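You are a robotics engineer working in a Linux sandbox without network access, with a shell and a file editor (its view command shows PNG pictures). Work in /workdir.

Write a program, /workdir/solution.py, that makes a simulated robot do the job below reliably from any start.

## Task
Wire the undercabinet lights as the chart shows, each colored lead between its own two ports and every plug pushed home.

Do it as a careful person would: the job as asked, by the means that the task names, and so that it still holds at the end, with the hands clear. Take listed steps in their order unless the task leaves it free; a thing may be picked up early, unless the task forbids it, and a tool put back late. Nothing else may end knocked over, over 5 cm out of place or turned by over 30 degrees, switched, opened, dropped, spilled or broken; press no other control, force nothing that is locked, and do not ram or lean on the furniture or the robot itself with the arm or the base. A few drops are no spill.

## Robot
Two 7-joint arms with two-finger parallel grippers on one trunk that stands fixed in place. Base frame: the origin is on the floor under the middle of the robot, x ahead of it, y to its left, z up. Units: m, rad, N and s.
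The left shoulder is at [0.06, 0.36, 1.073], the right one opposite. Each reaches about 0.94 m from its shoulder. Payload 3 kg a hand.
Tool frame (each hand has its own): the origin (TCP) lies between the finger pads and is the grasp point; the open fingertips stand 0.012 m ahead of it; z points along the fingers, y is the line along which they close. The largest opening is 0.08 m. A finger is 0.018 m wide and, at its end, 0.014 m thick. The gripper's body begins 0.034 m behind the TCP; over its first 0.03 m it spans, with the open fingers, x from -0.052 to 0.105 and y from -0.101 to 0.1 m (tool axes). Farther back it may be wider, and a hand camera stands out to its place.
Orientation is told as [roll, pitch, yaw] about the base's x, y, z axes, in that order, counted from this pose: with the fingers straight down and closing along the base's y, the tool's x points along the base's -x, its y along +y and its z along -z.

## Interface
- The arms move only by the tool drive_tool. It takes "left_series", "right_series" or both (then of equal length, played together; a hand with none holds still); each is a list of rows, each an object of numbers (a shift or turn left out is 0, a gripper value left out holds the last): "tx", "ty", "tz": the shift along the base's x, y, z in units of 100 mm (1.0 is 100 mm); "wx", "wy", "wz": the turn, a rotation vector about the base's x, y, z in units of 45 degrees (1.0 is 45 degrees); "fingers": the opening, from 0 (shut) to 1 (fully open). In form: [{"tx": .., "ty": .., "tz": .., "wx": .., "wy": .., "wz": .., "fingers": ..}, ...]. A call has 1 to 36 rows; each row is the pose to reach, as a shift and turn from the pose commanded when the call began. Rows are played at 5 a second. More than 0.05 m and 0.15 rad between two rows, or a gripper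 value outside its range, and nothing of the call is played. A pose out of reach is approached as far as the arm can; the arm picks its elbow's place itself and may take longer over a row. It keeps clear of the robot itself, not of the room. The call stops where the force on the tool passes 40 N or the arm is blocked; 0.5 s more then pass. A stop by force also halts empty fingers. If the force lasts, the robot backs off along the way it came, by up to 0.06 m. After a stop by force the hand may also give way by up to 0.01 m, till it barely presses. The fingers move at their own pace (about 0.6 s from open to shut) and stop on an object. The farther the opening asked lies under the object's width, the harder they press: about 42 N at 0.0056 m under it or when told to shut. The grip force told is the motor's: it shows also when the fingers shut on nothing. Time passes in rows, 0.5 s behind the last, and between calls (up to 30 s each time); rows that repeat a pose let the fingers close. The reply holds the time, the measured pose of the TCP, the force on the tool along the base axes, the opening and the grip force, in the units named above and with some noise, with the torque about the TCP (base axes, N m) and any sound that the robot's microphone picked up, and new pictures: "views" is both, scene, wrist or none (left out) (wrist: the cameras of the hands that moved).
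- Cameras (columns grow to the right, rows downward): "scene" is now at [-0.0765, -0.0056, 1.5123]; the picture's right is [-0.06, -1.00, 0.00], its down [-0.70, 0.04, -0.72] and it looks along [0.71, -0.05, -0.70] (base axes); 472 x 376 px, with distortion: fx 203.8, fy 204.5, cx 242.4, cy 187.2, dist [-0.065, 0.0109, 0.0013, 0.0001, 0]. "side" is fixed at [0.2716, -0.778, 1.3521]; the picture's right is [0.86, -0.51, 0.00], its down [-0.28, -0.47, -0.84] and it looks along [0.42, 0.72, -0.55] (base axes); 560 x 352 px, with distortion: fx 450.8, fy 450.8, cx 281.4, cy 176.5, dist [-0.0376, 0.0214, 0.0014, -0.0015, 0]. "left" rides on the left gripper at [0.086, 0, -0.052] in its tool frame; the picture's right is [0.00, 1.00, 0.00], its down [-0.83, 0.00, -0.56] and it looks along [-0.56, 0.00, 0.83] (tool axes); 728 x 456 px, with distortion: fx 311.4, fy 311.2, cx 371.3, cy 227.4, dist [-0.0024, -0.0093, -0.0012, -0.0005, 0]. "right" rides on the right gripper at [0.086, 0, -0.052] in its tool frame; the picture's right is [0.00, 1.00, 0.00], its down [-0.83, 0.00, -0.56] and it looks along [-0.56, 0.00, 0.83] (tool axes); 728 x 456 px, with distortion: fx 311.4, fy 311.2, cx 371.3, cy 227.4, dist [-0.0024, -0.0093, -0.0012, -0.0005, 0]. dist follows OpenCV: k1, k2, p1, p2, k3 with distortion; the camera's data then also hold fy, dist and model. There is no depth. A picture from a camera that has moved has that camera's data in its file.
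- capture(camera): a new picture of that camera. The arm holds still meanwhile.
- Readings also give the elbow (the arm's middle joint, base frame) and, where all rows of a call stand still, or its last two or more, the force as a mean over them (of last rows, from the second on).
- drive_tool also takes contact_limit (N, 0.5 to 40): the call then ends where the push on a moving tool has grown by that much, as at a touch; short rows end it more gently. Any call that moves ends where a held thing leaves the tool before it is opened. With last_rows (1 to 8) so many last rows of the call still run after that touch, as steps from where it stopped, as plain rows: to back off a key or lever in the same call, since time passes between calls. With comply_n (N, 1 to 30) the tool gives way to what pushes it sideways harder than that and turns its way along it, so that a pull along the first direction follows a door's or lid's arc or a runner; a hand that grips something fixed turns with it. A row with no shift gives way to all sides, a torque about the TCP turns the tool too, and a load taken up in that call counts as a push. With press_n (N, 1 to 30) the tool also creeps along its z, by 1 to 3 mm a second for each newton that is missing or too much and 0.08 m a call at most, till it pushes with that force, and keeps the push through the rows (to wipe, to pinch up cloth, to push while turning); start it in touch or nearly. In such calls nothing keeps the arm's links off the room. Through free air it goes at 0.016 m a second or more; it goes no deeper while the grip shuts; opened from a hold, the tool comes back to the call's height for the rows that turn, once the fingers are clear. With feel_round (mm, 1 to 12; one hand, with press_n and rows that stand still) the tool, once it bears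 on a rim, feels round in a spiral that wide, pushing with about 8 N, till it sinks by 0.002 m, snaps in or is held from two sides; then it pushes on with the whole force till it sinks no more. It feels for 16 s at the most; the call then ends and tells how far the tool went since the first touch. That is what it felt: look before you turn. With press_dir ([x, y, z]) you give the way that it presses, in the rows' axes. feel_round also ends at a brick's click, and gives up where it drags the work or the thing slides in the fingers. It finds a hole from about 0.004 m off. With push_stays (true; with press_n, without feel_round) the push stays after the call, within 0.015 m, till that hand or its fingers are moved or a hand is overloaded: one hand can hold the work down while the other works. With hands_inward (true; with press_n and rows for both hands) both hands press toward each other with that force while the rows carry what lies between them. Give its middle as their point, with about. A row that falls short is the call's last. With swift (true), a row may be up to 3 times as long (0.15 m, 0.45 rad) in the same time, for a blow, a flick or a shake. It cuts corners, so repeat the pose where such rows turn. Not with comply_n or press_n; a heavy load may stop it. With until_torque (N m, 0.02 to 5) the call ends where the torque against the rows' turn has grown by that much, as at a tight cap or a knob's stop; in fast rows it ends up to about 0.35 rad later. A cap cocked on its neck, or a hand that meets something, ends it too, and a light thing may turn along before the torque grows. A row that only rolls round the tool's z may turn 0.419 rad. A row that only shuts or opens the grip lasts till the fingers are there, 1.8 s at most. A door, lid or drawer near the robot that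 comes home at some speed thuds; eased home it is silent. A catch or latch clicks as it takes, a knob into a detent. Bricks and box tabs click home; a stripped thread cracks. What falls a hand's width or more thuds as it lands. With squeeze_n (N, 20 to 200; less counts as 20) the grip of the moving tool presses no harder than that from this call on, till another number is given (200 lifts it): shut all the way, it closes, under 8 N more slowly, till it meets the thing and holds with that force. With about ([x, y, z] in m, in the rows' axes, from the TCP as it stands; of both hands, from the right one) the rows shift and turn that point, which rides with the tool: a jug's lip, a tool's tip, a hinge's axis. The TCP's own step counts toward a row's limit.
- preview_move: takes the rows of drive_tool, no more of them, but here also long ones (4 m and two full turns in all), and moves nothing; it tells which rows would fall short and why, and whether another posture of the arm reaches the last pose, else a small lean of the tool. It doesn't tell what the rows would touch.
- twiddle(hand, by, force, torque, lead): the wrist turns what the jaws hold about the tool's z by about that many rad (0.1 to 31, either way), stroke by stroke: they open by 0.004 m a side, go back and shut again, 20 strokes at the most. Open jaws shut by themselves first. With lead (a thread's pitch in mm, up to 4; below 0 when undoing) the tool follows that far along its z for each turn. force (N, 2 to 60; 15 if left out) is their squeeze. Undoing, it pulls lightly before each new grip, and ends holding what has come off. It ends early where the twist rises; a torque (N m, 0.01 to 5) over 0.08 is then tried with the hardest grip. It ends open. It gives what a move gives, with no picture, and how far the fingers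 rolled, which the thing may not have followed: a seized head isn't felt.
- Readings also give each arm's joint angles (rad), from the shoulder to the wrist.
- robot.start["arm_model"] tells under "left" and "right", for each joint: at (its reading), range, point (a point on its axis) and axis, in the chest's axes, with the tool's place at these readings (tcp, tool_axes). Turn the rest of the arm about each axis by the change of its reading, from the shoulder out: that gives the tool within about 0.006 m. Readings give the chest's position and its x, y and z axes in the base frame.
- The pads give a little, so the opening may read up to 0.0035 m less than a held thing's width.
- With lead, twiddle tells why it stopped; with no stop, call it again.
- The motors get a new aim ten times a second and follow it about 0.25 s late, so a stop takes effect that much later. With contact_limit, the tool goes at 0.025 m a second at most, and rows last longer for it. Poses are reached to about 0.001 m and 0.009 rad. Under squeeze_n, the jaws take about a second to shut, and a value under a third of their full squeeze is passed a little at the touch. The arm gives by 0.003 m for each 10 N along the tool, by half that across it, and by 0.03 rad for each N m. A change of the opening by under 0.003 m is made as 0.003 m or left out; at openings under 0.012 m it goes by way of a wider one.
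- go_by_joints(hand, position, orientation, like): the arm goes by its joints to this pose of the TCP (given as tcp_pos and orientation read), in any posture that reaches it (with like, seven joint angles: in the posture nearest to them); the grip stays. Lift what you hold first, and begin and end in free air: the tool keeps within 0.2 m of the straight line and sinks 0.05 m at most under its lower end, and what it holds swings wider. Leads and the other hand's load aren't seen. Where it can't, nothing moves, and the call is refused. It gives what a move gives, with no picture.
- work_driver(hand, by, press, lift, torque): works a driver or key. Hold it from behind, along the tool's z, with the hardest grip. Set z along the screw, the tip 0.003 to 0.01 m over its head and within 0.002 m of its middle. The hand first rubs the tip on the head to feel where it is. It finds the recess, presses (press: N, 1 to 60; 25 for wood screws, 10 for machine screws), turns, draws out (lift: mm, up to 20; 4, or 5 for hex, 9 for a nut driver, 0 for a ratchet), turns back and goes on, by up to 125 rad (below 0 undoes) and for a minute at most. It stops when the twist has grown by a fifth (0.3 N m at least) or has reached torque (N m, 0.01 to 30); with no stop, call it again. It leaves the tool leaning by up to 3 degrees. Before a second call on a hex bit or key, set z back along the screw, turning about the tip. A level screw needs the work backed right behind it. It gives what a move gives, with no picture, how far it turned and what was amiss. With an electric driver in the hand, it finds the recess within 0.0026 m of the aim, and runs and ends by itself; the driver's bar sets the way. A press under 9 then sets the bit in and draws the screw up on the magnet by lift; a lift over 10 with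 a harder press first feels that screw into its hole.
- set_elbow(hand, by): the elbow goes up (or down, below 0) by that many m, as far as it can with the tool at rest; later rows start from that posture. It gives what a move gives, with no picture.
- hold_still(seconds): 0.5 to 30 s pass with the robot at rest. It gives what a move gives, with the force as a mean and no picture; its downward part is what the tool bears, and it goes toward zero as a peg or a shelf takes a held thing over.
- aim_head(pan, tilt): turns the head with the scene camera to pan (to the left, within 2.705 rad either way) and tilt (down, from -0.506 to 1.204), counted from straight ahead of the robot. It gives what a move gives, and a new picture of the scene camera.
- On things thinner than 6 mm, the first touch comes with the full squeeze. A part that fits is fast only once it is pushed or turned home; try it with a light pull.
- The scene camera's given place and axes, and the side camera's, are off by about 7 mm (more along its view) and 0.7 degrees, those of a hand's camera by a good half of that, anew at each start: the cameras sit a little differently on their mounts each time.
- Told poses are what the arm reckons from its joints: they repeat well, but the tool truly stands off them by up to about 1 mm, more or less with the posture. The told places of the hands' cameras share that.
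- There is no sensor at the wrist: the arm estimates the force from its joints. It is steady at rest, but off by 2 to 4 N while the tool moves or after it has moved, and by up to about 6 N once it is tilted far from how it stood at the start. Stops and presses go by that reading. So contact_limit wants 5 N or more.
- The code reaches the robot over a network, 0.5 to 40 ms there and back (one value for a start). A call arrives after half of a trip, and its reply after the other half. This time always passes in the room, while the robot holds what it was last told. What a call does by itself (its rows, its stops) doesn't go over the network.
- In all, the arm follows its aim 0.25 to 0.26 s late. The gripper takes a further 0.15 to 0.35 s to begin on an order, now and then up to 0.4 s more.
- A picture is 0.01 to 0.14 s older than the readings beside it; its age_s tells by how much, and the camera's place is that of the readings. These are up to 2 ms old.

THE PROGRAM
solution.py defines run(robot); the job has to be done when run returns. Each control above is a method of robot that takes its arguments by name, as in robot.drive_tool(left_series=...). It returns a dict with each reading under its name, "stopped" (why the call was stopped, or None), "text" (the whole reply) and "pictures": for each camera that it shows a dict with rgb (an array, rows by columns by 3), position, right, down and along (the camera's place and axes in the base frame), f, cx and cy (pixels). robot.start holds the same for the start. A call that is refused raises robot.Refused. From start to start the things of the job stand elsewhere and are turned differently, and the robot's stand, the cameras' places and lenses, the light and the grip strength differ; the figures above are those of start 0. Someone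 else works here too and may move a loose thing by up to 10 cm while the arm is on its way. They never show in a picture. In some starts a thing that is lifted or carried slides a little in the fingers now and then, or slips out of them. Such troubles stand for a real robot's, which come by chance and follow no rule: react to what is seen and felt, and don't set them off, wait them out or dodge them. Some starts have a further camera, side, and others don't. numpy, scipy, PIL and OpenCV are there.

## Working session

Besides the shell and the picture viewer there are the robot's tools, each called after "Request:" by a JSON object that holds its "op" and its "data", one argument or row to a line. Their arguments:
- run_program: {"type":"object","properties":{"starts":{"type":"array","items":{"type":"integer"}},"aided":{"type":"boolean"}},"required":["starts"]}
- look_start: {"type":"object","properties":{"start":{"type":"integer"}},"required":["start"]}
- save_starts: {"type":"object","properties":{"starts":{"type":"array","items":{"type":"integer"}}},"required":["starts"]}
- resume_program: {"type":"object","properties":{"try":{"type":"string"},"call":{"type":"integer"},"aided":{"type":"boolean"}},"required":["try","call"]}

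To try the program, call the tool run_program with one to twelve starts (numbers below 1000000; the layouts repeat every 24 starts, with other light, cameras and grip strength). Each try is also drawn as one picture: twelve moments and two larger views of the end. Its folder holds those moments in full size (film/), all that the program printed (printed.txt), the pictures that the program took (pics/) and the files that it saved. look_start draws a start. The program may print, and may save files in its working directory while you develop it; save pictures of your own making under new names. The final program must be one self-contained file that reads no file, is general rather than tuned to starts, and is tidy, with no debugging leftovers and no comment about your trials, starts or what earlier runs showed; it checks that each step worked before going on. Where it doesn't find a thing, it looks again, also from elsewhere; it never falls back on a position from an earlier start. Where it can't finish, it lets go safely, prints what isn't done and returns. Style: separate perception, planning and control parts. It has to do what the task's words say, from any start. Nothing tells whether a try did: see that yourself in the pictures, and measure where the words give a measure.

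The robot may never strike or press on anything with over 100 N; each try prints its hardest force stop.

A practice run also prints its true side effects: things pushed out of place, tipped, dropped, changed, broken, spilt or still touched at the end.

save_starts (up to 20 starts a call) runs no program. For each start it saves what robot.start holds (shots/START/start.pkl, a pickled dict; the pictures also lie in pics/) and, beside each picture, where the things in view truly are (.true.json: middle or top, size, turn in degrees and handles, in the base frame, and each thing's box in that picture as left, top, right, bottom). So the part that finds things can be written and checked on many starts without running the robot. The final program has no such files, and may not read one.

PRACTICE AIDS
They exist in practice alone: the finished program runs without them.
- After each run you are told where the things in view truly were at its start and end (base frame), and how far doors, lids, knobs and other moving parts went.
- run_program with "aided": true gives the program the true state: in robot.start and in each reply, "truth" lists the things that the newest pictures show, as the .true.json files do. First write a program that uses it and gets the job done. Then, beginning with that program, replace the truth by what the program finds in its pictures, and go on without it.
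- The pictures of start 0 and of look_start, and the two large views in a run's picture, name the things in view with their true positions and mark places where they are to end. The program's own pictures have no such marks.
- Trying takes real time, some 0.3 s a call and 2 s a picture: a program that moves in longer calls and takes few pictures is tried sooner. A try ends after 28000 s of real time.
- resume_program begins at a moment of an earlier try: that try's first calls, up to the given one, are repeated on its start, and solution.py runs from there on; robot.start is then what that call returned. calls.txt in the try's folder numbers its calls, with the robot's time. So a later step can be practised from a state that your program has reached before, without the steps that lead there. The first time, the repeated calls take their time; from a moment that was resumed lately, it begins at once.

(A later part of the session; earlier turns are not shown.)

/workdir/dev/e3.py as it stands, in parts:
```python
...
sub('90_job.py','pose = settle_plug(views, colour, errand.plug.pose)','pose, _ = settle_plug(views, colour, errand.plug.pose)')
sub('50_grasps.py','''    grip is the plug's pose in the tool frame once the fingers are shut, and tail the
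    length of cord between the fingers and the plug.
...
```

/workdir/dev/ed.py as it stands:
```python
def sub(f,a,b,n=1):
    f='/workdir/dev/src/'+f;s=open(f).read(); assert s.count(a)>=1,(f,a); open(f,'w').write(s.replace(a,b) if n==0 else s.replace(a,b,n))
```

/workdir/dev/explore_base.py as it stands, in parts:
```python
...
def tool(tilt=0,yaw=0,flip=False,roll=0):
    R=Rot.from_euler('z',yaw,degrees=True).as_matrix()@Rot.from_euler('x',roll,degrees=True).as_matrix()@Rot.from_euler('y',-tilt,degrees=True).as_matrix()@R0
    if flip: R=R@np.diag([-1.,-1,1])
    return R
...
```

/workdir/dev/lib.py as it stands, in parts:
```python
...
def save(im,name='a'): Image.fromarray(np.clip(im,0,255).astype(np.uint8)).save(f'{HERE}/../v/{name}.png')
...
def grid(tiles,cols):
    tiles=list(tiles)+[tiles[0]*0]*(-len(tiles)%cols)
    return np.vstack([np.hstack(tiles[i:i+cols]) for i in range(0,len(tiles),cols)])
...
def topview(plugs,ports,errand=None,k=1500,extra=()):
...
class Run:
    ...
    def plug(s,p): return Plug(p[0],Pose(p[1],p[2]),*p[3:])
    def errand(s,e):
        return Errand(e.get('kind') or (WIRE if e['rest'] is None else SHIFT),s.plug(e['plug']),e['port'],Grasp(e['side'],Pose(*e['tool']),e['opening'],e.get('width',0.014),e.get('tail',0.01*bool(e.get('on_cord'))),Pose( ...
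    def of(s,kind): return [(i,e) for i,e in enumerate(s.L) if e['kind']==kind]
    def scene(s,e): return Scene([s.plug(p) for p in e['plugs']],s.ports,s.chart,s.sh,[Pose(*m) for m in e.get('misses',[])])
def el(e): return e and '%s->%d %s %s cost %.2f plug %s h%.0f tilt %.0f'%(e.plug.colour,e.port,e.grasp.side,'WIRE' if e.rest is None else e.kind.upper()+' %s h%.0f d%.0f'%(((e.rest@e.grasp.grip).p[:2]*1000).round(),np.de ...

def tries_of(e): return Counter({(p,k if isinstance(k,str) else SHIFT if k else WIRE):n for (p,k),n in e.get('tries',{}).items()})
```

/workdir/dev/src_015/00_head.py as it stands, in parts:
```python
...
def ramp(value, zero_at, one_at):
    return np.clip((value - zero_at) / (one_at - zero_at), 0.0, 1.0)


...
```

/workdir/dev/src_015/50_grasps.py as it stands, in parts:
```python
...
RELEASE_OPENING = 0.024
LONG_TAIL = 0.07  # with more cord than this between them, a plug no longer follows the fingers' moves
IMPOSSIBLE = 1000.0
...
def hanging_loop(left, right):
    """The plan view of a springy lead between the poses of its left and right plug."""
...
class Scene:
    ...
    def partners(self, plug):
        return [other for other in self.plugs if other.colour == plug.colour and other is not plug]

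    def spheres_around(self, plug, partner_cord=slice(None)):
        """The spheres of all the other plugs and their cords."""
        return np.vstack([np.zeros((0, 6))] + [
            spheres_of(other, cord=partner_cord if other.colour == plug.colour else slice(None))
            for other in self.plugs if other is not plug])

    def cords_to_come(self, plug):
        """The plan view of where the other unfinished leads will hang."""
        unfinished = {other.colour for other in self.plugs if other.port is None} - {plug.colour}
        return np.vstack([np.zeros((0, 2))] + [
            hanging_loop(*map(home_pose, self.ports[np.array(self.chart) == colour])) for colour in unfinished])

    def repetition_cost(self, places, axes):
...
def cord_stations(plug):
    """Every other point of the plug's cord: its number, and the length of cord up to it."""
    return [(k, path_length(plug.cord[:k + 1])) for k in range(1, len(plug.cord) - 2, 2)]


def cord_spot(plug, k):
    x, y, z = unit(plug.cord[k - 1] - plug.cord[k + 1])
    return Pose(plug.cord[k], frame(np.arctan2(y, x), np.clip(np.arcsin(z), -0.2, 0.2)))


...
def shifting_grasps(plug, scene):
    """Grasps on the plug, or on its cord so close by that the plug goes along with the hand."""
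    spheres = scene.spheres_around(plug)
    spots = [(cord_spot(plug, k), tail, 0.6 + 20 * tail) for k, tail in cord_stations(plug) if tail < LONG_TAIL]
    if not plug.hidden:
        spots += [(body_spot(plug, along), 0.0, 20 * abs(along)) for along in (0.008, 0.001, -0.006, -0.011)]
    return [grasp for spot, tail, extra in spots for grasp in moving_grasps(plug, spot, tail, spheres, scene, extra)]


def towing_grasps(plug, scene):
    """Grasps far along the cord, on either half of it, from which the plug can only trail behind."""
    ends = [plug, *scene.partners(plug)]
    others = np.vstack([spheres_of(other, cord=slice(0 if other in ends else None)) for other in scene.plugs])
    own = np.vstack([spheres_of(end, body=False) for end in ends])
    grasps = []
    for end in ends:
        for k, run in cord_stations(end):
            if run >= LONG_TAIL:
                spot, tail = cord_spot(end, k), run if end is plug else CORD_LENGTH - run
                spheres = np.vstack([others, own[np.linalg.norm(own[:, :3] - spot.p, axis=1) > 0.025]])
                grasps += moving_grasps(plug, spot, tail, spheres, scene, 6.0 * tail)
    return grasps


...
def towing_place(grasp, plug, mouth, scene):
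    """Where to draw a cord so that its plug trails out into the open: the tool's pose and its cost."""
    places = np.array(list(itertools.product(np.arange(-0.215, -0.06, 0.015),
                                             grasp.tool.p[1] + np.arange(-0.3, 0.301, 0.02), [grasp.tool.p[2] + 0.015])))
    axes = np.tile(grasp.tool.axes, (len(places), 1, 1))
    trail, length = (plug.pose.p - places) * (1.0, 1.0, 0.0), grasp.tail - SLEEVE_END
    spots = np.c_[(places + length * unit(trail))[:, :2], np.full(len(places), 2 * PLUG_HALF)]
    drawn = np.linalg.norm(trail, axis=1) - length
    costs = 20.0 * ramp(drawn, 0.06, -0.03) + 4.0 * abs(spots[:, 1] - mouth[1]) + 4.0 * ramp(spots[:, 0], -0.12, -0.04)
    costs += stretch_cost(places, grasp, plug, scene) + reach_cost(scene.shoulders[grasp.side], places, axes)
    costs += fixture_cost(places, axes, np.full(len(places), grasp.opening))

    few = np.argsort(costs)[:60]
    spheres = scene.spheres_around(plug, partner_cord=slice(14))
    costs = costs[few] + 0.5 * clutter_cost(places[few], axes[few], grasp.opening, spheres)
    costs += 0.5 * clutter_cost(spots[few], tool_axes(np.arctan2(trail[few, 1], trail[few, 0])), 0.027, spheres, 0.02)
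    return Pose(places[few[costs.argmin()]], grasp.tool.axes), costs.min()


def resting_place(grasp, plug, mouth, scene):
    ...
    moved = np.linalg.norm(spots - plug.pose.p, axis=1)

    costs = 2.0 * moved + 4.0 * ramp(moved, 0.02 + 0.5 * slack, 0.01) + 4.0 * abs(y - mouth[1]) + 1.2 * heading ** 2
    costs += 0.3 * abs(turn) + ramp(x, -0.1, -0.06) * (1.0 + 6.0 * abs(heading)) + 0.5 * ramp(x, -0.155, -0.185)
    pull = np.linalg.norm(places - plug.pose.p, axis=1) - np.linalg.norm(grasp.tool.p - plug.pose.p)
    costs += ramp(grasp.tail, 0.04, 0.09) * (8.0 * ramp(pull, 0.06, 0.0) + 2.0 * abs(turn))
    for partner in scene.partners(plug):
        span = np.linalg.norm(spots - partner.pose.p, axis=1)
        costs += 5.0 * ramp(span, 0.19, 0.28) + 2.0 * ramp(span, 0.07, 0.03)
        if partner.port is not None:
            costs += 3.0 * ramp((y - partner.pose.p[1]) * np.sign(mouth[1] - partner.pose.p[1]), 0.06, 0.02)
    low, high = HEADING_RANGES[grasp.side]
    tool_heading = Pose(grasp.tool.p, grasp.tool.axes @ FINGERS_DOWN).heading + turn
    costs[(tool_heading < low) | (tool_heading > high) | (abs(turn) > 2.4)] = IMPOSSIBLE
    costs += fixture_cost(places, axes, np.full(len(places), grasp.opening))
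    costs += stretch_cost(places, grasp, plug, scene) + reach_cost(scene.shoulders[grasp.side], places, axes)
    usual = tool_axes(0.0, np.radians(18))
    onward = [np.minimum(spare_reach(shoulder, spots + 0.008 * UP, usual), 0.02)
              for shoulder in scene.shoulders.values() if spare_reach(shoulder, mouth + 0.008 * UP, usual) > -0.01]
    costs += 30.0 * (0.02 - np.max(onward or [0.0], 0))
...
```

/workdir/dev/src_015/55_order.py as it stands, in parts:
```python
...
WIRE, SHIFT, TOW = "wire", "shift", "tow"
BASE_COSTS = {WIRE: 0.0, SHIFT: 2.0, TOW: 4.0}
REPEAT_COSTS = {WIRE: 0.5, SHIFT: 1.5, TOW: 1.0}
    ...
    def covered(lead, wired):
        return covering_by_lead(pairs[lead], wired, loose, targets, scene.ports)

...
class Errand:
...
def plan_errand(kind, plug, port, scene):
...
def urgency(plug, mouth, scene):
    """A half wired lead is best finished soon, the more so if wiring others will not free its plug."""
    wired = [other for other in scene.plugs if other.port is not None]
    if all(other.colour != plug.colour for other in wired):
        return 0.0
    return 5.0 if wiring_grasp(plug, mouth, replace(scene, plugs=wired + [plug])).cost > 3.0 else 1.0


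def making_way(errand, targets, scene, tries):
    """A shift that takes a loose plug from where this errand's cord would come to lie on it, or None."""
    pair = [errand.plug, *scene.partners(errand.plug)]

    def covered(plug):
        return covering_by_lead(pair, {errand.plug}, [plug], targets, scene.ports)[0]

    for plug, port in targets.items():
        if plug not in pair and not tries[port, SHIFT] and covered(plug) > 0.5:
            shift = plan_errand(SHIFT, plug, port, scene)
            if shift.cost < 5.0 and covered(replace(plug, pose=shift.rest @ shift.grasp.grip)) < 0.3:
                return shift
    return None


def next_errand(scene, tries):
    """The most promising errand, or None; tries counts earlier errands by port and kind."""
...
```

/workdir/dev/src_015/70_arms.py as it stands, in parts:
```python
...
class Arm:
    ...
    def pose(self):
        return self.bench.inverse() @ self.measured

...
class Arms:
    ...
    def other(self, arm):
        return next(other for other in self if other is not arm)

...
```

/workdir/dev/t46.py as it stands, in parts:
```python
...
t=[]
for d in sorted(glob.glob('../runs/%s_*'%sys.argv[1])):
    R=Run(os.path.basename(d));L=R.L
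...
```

```bash
cd /workdir/dev; cat > /tmp/e1.py <<'EOF'
from ed import sub
sub('50_grasps.py', '''    def spheres_around(self, plug, partner_cord=slice(None)):''',
'''    def is_tethered(self, plug):
        return any(other.port is not None for other in self.partners(plug))

    def ports_for(self, colour):
        return self.ports[np.array(self.chart) == colour]

    def spheres_around(self, plug, partner_cord=slice(None)):''')
sub('50_grasps.py', '''        return np.vstack([np.zeros((0, 2))] + [
            hanging_loop(*map(home_pose, self.ports[np.array(self.chart) == colour])) for colour in unfinished])
''', '''        loops = [hanging_loop(*map(home_pose, self.ports_for(colour))) for colour in unfinished]
        return np.vstack([np.zeros((0, 2)), *loops])
''')
sub('50_grasps.py', '''LONG_TAIL = 0.07  # with more cord than this between them, a plug no longer follows the fingers' moves''',
 '''LONG_TAIL = 0.07  # with more cord than this between them, a tethered plug no longer follows the fingers''')
sub('50_grasps.py', '''    """Grasps on the plug, or on its cord so close by that the plug goes along with the hand."""
    spheres = scene.spheres_around(plug)
    spots = [(cord_spot(plug, k), tail, 0.6 + 20 * tail) for k, tail in cord_stations(plug) if tail < LONG_TAIL]
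''', '''    """Grasps on the plug, or on its cord where the plug goes along with the hand."""
    spheres = scene.spheres_around(plug)
    spots = [(cord_spot(plug, k), tail, 0.6 + 20 * tail) for k, tail in cord_stations(plug)
             if tail < LONG_TAIL or not scene.is_tethered(plug)]
''')
sub('50_grasps.py', '''    """Grasps far along the cord, on either half of it, from which the plug can only trail behind."""
    ends = [plug, *scene.partners(plug)]
''', '''    """Grasps far along a half wired lead, from which its loose plug can only trail behind."""
    if not scene.is_tethered(plug):
        return []
    ends = [plug, *scene.partners(plug)]
''')
sub('50_grasps.py', '''    places = np.array(list(itertools.product(np.arange(-0.215, -0.06, 0.015),
                                             grasp.tool.p[1] + np.arange(-0.3, 0.301, 0.02), [grasp.tool.p[2] + 0.015])))
''', '''    _, y, z = grasp.tool.p
    places = np.array(list(itertools.product(np.arange(-0.215, -0.06, 0.015), y + np.arange(-0.3, 0.301, 0.02),
                                             [z + 0.015])))
''')
sub('50_grasps.py', '''        costs += 5.0 * ramp(span, 0.19, 0.28) + 2.0 * ramp(span, 0.07, 0.03)
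        if partner.port is not None:
            costs += 3.0 * ramp((y - partner.pose.p[1]) * np.sign(mouth[1] - partner.pose.p[1]), 0.06, 0.02)
''', '''        own_side = (y - partner.pose.p[1]) * np.sign(mouth[1] - scene.ports_for(plug.colour)[:, 1].mean())
        costs += 5.0 * ramp(span, 0.19, 0.28) + 2.0 * ramp(span, 0.07, 0.03)
        costs += 3.0 * ramp(own_side, 0.06, 0.02) + 4.0 * ramp(own_side, 0.02, -0.04)
''')
sub('55_order.py', 'BASE_COSTS = {WIRE: 0.0, SHIFT: 2.0, TOW: 4.0}', 'BASE_COSTS = {WIRE: 0.0, SHIFT: 2.0, TOW: 5.5}')
sub('55_order.py', '''not tries[port, SHIFT] and covered(plug) > 0.5:
            shift = plan_errand(SHIFT, plug, port, scene)
            if shift.cost < 5.0 and covered(replace(plug, pose=shift.rest @ shift.grasp.grip)) < 0.3:
                return shift
''', '''not tries[port, SHIFT] and covered(plug) > 0.6:
            shift = plan_errand(SHIFT, plug, port, scene)
            if (shift.cost < 3.8 and not shift.grasp.on_cord
                    and covered(replace(plug, pose=shift.rest @ shift.grasp.grip)) < 0.3):
                return shift
''')
sub('55_order.py', '''    wired = [other for other in scene.plugs if other.port is not None]
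    if all(other.colour != plug.colour for other in wired):
        return 0.0
''', '''    if not scene.is_tethered(plug):
        return 0.0
    wired = [other for other in scene.plugs if other.port is not None]
''')
EOF
PYTHONPATH=. python /tmp/e1.py; cat t45.py; cat t44.py; cat lib.py | head -80
```

```text
from lib import *
from multiprocessing import Pool
def one(name):
    R=Run(name);S=R.of('survey');rows=[]
    for n,(i,e) in enumerate(S):
        E=e['errand']
        if not E or E['rest'] is not None: continue
        sc=replace(R.scene(e),misses=[]);T=assign_ports(sc.plugs,R.ports,R.chart)
        me=[p for p,q in T.items() if q==E['port']]
        if not me: continue
        pair=[me[0],*sc.partners(me[0])]
        cov=lambda p:covering_by_lead(pair,{me[0]},[p],T,R.ports)[0]
        for p,q in T.items():
            if p in pair or cov(p)<=0.5: continue
            sh=plan_errand(SHIFT,p,q,sc)
            c2=cov(replace(p,pose=sh.rest@sh.grasp.grip)) if sh.grasp else 9
            ne=sum(1 for _,x in S[n:] if x['errand'] and x['errand']['port']==q)
            tv=topview(sc.plugs,R.ports,sh if sh.grasp else None,1200,extra=[np.c_[sc.cords_to_come(p),0*sc.cords_to_come(p)[:,0]][k:k+43] for k in range(0,len(sc.cords_to_come(p)),43)]);c=np.clip(int((0.5-p.pose.p[1])*1200),240,960)
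            tv=cv2.resize(tv[:340,c-240:c+240],(352,250),interpolation=cv2.INTER_AREA)
            lab='%s:%d %s%d>%s%d'%(name[:3]+'_'+name[9:],n,me[0].colour[:3],E['port'],p.colour[:3],q);cv2.putText(tv,lab,(5,244),0,0.45,(255,255,255),1)
            rows.append((lab+' cov %.1f shift %.1f tail %.0f after %.1f errands %d'%(cov(p),sh.cost,sh.grasp.tail*1000 if sh.grasp else 0,c2,ne),tv,sh.cost<5 and c2<.3))
    return rows
names=[os.path.basename(d) for d in sorted(glob.glob('../runs/01[23]_*')) if os.path.exists(d+'/log.pkl')]
with Pool(2) as P: rows=sum(P.map(one,names),[])
for r in rows: print(r[0],'*' if r[2] else '')
save(grid([r[1] for r in rows if r[2]][:25],5))
from lib import *
tiles=[]
for a in sys.argv[1:]:
    name,k,port=a.split(':');port=int(port);R=Run(name.replace('_','_start'));i,e=R.of('survey')[int(k)];sc=replace(R.scene(e),misses=[])
    p=[p for p,q in assign_ports(sc.plugs,R.ports,R.chart).items() if q==port][0]
    t=time.time();E=plan_errand(TOW,p,port,sc);t=time.time()-t
    if not E.grasp: print(a,'none');continue
    print(a,E.grasp.side,'tow %.1f graspcost %.1f tail %.0f drawn %.0f'%(E.cost,E.grasp.cost,E.grasp.tail*1000,1000*(np.linalg.norm((E.rest.p-p.pose.p)[:2])-E.grasp.tail-.024)),'wire %.1f shift %.1f'%(plan_errand(WIRE,p,port,sc).cost,plan_errand(SHIFT,p,port,sc).cost),'%.1fs'%t)
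    tv=topview(sc.plugs,R.ports,E,1200,extra=[np.array([E.grasp.tool.p,E.rest.p,p.pose.p])]);c=int((0.5-(E.plug.pose.p[1]+E.rest.p[1])/2)*1200);c=np.clip(c,300,900)
    tv=cv2.resize(tv[:390,c-300:c+300],(440,286),interpolation=cv2.INTER_AREA);cv2.putText(tv,a,(5,280),0,0.5,(255,255,255),1);tiles.append(tv)
save(grid(tiles,4))
import glob,json,pickle,os,sys,time
from PIL import Image
HERE=os.path.dirname(os.path.abspath(__file__))
for _f in sorted(glob.glob(HERE+'/src/*.py')): exec(compile(open(_f).read(),_f,'exec'))
def picture(path):
    d=json.load(open(path.replace('.png','.json')));d['rgb']=np.array(Image.open(path).convert('RGB'));return d
def truth(s):
    T={}
    for f in glob.glob(f'{HERE}/../shots/{s%24}/pics/*.true.json'):
        for t in json.load(open(f))['things']:
            if 'plug' in t['name']: T[(t['name'].split()[0],tuple(t['centre']))]=t
    return [(k[0],np.array(k[1]),np.radians(t['yaw']+90),t['tilt']) for k,t in T.items()]
def save(im,name='a'): Image.fromarray(np.clip(im,0,255).astype(np.uint8)).save(f'{HERE}/../v/{name}.png')
RGB={'red':(255,40,40),'yellow':(255,220,0),'blue':(40,100,255),'black':(200,0,200),'white':(255,255,255),'green':(0,220,0)}
def paint(v):
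    return sum(np.clip(v.evidence[c][...,None]*0.5+0.5,0,1)*(v.evidence[c][...,None]>-0.9)*(abs(v.evidence[c][...,None])>1e-6)*np.clip(v.evidence[c][...,None]+0.3,0,1)*np.array(RGB[c]) for c in COLOURS)
def crop_overlay(v,pose,size=0.045,px=300,img=None):
    c=v.project(pose.p);r=size*v.pixels_per_metre(pose.p);k=px/(2*r)
    M=np.array([[k,0,px/2-k*c[0]],[0,k,px/2-k*c[1]]])
    im=cv2.warpAffine(v.rgb if img is None else img,M,(px,px),flags=cv2.INTER_CUBIC)
    for q in v.project(np.vstack([outline(pose,v.pose.p)[0],pose.apply([[PIN_TIP,0,0]])])):
        cv2.circle(im,tuple(np.round(M@np.r_[q,1]).astype(int)),1,(0,255,255),-1)
    return im
def grid(tiles,cols):
    tiles=list(tiles)+[tiles[0]*0]*(-len(tiles)%cols)
    return np.vstack([np.hstack(tiles[i:i+cols]) for i in range(0,len(tiles),cols)])
def rr(p):
    h,r,ro=Rotation.from_matrix(p.axes).as_euler('ZYX',degrees=True);return -r,ro
def draw_leads(v,items):
    im=v.rgb.copy()
    for c,p,cord in items:
        cv2.polylines(im,[(v.project(cord)*8).round().astype(np.int32)],False,(0,255,255) if c!='white' else (0,0,255),1,cv2.LINE_AA,3)
        for q in v.project(outline(p,v.pose.p)[0]): cv2.circle(im,tuple(np.round(q).astype(int)),0,(0,255,255) if c!='white' else (0,0,255),-1)
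    return im
def topview(plugs,ports,errand=None,k=1500,extra=()):
    im=np.full((int(0.33*k),int(1.0*k),3),(150,125,95),np.uint8)
    f=lambda P:(np.stack([(0.5-np.asarray(P)[...,1])*k,(0.03-np.asarray(P)[...,0])*k],-1)*8).round().astype(np.int32)
    cv2.line(im,(0,int(.03*k)),(k,int(.03*k)),(0,0,0))
    for p in ports: cv2.circle(im,tuple(f(p)),24,(0,0,0),-1,cv2.LINE_AA,3)
    col=dict(RGB,black=(0,0,0))
    for p in plugs:
        cv2.polylines(im,[f(p.cord)],False,col[p.colour],4,cv2.LINE_AA,3)
        cv2.fillConvexPoly(im,f(p.pose.apply([(.014,.007,0),(.024,0,0),(.014,-.007,0),(-.012,-.007,0),(-.024,0,0),(-.012,.007,0)])),col[p.colour],cv2.LINE_AA,3)
    for e in extra: cv2.polylines(im,[f(e)],False,(255,255,255),1,cv2.LINE_AA,3)
    if errand:
        g=errand.grasp
        for T in [g.tool]+([errand.rest] if errand.rest else []):
            for s in (-1,1): cv2.polylines(im,[f(T.apply([(x,s*(g.opening/2+y),.012) for x,y in((-.009,0),(.009,0),(.009,.014),(-.009,.014))]))],True,(0,255,255),1,cv2.LINE_AA,3)
            cv2.polylines(im,[f(T.apply([(-.021,-.101,-.034),(.021,-.101,-.034),(.021,.101,-.034),(-.021,.101,-.034)]))],True,(0,255,255),1,cv2.LINE_AA,3)
        cv2.circle(im,tuple(f(ports[errand.port])),48,(0,255,255),1,cv2.LINE_AA,3)
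    return im
class Run:
    def __init__(s,name):
        s.dir=f'{HERE}/../runs/{name}';s.L=pickle.load(open(s.dir+'/log.pkl','rb'));s.files={}
        for f in sorted(glob.glob(s.dir+'/pics/*.json')):
            if 'true' in f: continue
            d=json.load(open(f));s.files.setdefault((tuple(d['position']),tuple(d['along'])),[]).append(f[:-5]+'.png')
        s.order={}
        for e in s.L:
            if e['kind']=='setup': s.ports=e['ports'];s.chart=e['chart'];s.bench={k:Pose(*a[2:]) for k,a in e['arms'].items()};s.sh={k:b.inverse().apply(SHOULDERS[k]) for k,b in s.bench.items()}
            for v in e.get('views',[])+([e['view']] if 'view' in e else []): s.order.setdefault(v['told'][:2],set()).add(v['told'][2])
    def view(s,v):
        fs=s.files[v['told'][:2]];calls=sorted(s.order[v['told'][:2]]);f=fs[len(fs)-len(calls)+calls.index(v['told'][2])]
        r=View(picture(f),v['opening'],Pose(*v['mount']));r.pose=Pose(v['p'],v['axes']);r.file=f;return r
    def plug(s,p): return Plug(p[0],Pose(p[1],p[2]),*p[3:])
    def errand(s,e):
        return Errand(e.get('kind') or (WIRE if e['rest'] is None else SHIFT),s.plug(e['plug']),e['port'],Grasp(e['side'],Pose(*e['tool']),e['opening'],e.get('width',0.014),e.get('tail',0.01*bool(e.get('on_cord'))),Pose(*e['grip']),e['cost']),e['cost'],e['rest'] and Pose(*e['rest']))
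    def of(s,kind): return [(i,e) for i,e in enumerate(s.L) if e['kind']==kind]
    def scene(s,e): return Scene([s.plug(p) for p in e['plugs']],s.ports,s.chart,s.sh,[Pose(*m) for m in e.get('misses',[])])
def el(e): return e and '%s->%d %s %s cost %.2f plug %s h%.0f tilt %.0f'%(e.plug.colour,e.port,e.grasp.side,'WIRE' if e.rest is None else e.kind.upper()+' %s h%.0f d%.0f'%(((e.rest@e.grasp.grip).p[:2]*1000).round(),np.degrees((e.rest@e.grasp.grip).heading),1000*np.linalg.norm(e.grasp.grip.p)),e.cost,(e.plug.pose.p*1000).round(),np.degrees(e.plug.pose.heading),np.degrees(np.arcsin(e.grasp.grip.axes[2,0])))

def tries_of(e): return Counter({(p,k if isinstance(k,str) else SHIFT if k else WIRE):n for (p,k),n in e.get('tries',{}).items()})
```

```bash
cd /workdir/dev; cat > t47.py <<'EOF'
from lib import *
from multiprocessing import Pool
def one(name):
    R=Run(name);S=R.of('survey');rows=[]
    for n,(i,e) in enumerate(S):
        E=e['errand']
        if not E or E['rest'] is None: continue
        sc=R.scene(e);old=R.errand(E)
        new=next_errand(sc,tries_of(e))
        same=new and new.kind==old.kind and new.port==old.port and new.rest is not None and np.linalg.norm(new.rest.p-old.rest.p)<0.012
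        if same: rows.append((None,None));continue
        lab='%s:%d'%(name[9:],n);tiles=[]
        for x in (old,new):
            tv=topview(sc.plugs,R.ports,x,1200);c=np.clip(int((0.5-old.plug.pose.p[1])*1200),260,940)
            tv=cv2.resize(tv[:340,c-260:c+260],(290,190),interpolation=cv2.INTER_AREA);cv2.putText(tv,lab+' '+(x.kind if x else '-'),(5,184),0,0.45,(255,255,255),1);tiles.append(tv)
        rows.append(('%s  %s\n        %s'%(lab,el(old)[:60],(el(new) or '')[:60]),np.hstack(tiles)))
    return rows
names=[os.path.basename(d) for d in sorted(glob.glob('../runs/%s_*'%sys.argv[1])) if os.path.exists(d+'/log.pkl')]
with Pool(2) as P: rows=sum(P.map(one,names),[])
print(len(rows),'moves');rows=[r for r in rows if r[0]]
for r in rows: print(r[0])
save(grid([r[1] for r in rows][:24],3))
EOF
time python t47.py 015
```

```text
68 moves
2025:0  red->2 left SHIFT [-95. 185.] h0 d12 cost 4.60 plug [-156.  
        blue->7 right WIRE cost 0.35 plug [-78.  43.   7.] h-21 tilt
2025:6  white->9 right SHIFT [-170. -325.] h0 d8 cost 3.59 plug [ -8
        black->4 right WIRE cost 0.61 plug [-80. -82.   7.] h9 tilt 
2025:12  green->11 right SHIFT [-185. -196.] h-25 d41 cost 4.49 plug 
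        white->9 right WIRE cost 0.42 plug [-123. -324.   10.] h-74 
2025:17  red->2 left SHIFT [-110.  329.] h-0 d50 cost 3.56 plug [-178
        red->2 left SHIFT [-185.  119.] h-0 d50 cost 3.66 plug [-178
2026:0  black->6 right SHIFT [-185.  -76.] h25 d8 cost 2.48 plug [-1
        white->9 right WIRE cost 0.33 plug [ -90. -167.    7.] h-7 t
2026:6  yellow->3 left SHIFT [-155.  361.] h0 d15 cost 2.75 plug [-1
        yellow->3 left SHIFT [-185.  211.] h0 d15 cost 2.79 plug [-1
2027:0  black->6 right SHIFT [-185.  -87.] h25 d14 cost 4.88 plug [-
        white->10 right WIRE cost 0.38 plug [ -60. -212.    7.] h-7 
2028:0  blue->5 right SHIFT [-185.   26.] h0 d8 cost 2.94 plug [-53.
        black->4 right WIRE cost 0.44 plug [-75. -60.   7.] h19 tilt
2028:1  black->4 right SHIFT [-95. -30.] h0 d8 cost 2.33 plug [-75. 
        black->6 right SHIFT [-170. -116.] h25 d8 cost 2.51 plug [ -
2028:9  black->4 right TOW [-103.  -82.] h21 d99 cost 5.29 plug [-56
        red->2 right WIRE cost 1.87 plug [-40.  41.   7.] h-49 tilt 
2028:17  white->10 right TOW [ -61. -478.] h-166 d145 cost 5.05 plug 
        white->9 right SHIFT [-155. -114.] h-0 d80 cost 3.98 plug [ 
2028:18  white->9 right SHIFT [-155. -174.] h-25 d81 cost 3.93 plug [
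        white->9 right SHIFT [-155. -129.] h-0 d81 cost 3.95 plug [ 
2028:21  white->10 right TOW [ -90. -396.] h26 d129 cost 4.76 plug [ 
        white->10 right SHIFT [ -80. -266.] h0 d120 cost 5.70 plug [
2028:24  white->10 right SHIFT [-170. -314.] h-60 d8 cost 2.81 plug [
        white->10 right SHIFT [-155. -464.] h-60 d8 cost 2.98 plug [
2028:25  white->9 right TOW [-178.  -22.] h49 d90 cost 4.50 plug [-11
        white->9 right SHIFT [-155. -147.] h60 d45 cost 3.66 plug [-
2028:27  white->9 right TOW [-225.   26.] h112 d89 cost 4.52 plug [-1
        white->10 right SHIFT [-155. -336.] h-60 d8 cost 2.70 plug [
2031:13  white->10 right TOW [-189. -326.] h-126 d83 cost 5.22 plug [
        blue->7 right WIRE cost 0.34 plug [-177.   63.    7.] h21 ti
2034:3  yellow->1 left SHIFT [-110.  284.] h-60 d42 cost 3.98 plug [
        red->0 left WIRE cost 0.33 plug [-82. 241.   7.] h19 tilt 12
2034:6  white->9 right SHIFT [-185. -196.] h60 d80 cost 4.62 plug [-
        black->6 left WIRE cost 1.02 plug [-32. -91.   7.] h27 tilt 
2035:3  black->4 right SHIFT [-95. -42.] h-0 d51 cost 3.59 plug [-13
        blue->5 right WIRE cost 0.93 plug [-79.  93.   7.] h61 tilt 
2036:5  white->9 right SHIFT [ -65. -205.] h-0 d10 cost 3.66 plug [-
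        black->6 right WIRE cost 1.07 plug [-30. -69.   7.] h25 tilt
2037:1  green->8 right SHIFT [-185. -279.] h25 d8 cost 2.55 plug [ -
        white->10 right WIRE cost 0.33 plug [ -94. -179.    7.] h1 t
2037:11  blue->5 left SHIFT [-185.  -33.] h-0 d8 cost 2.58 plug [-115
        black->4 left WIRE cost 0.46 plug [-44.  48.   7.] h-18 tilt
real	0m10.227s
user	0m18.874s
sys	0m0.748s
```

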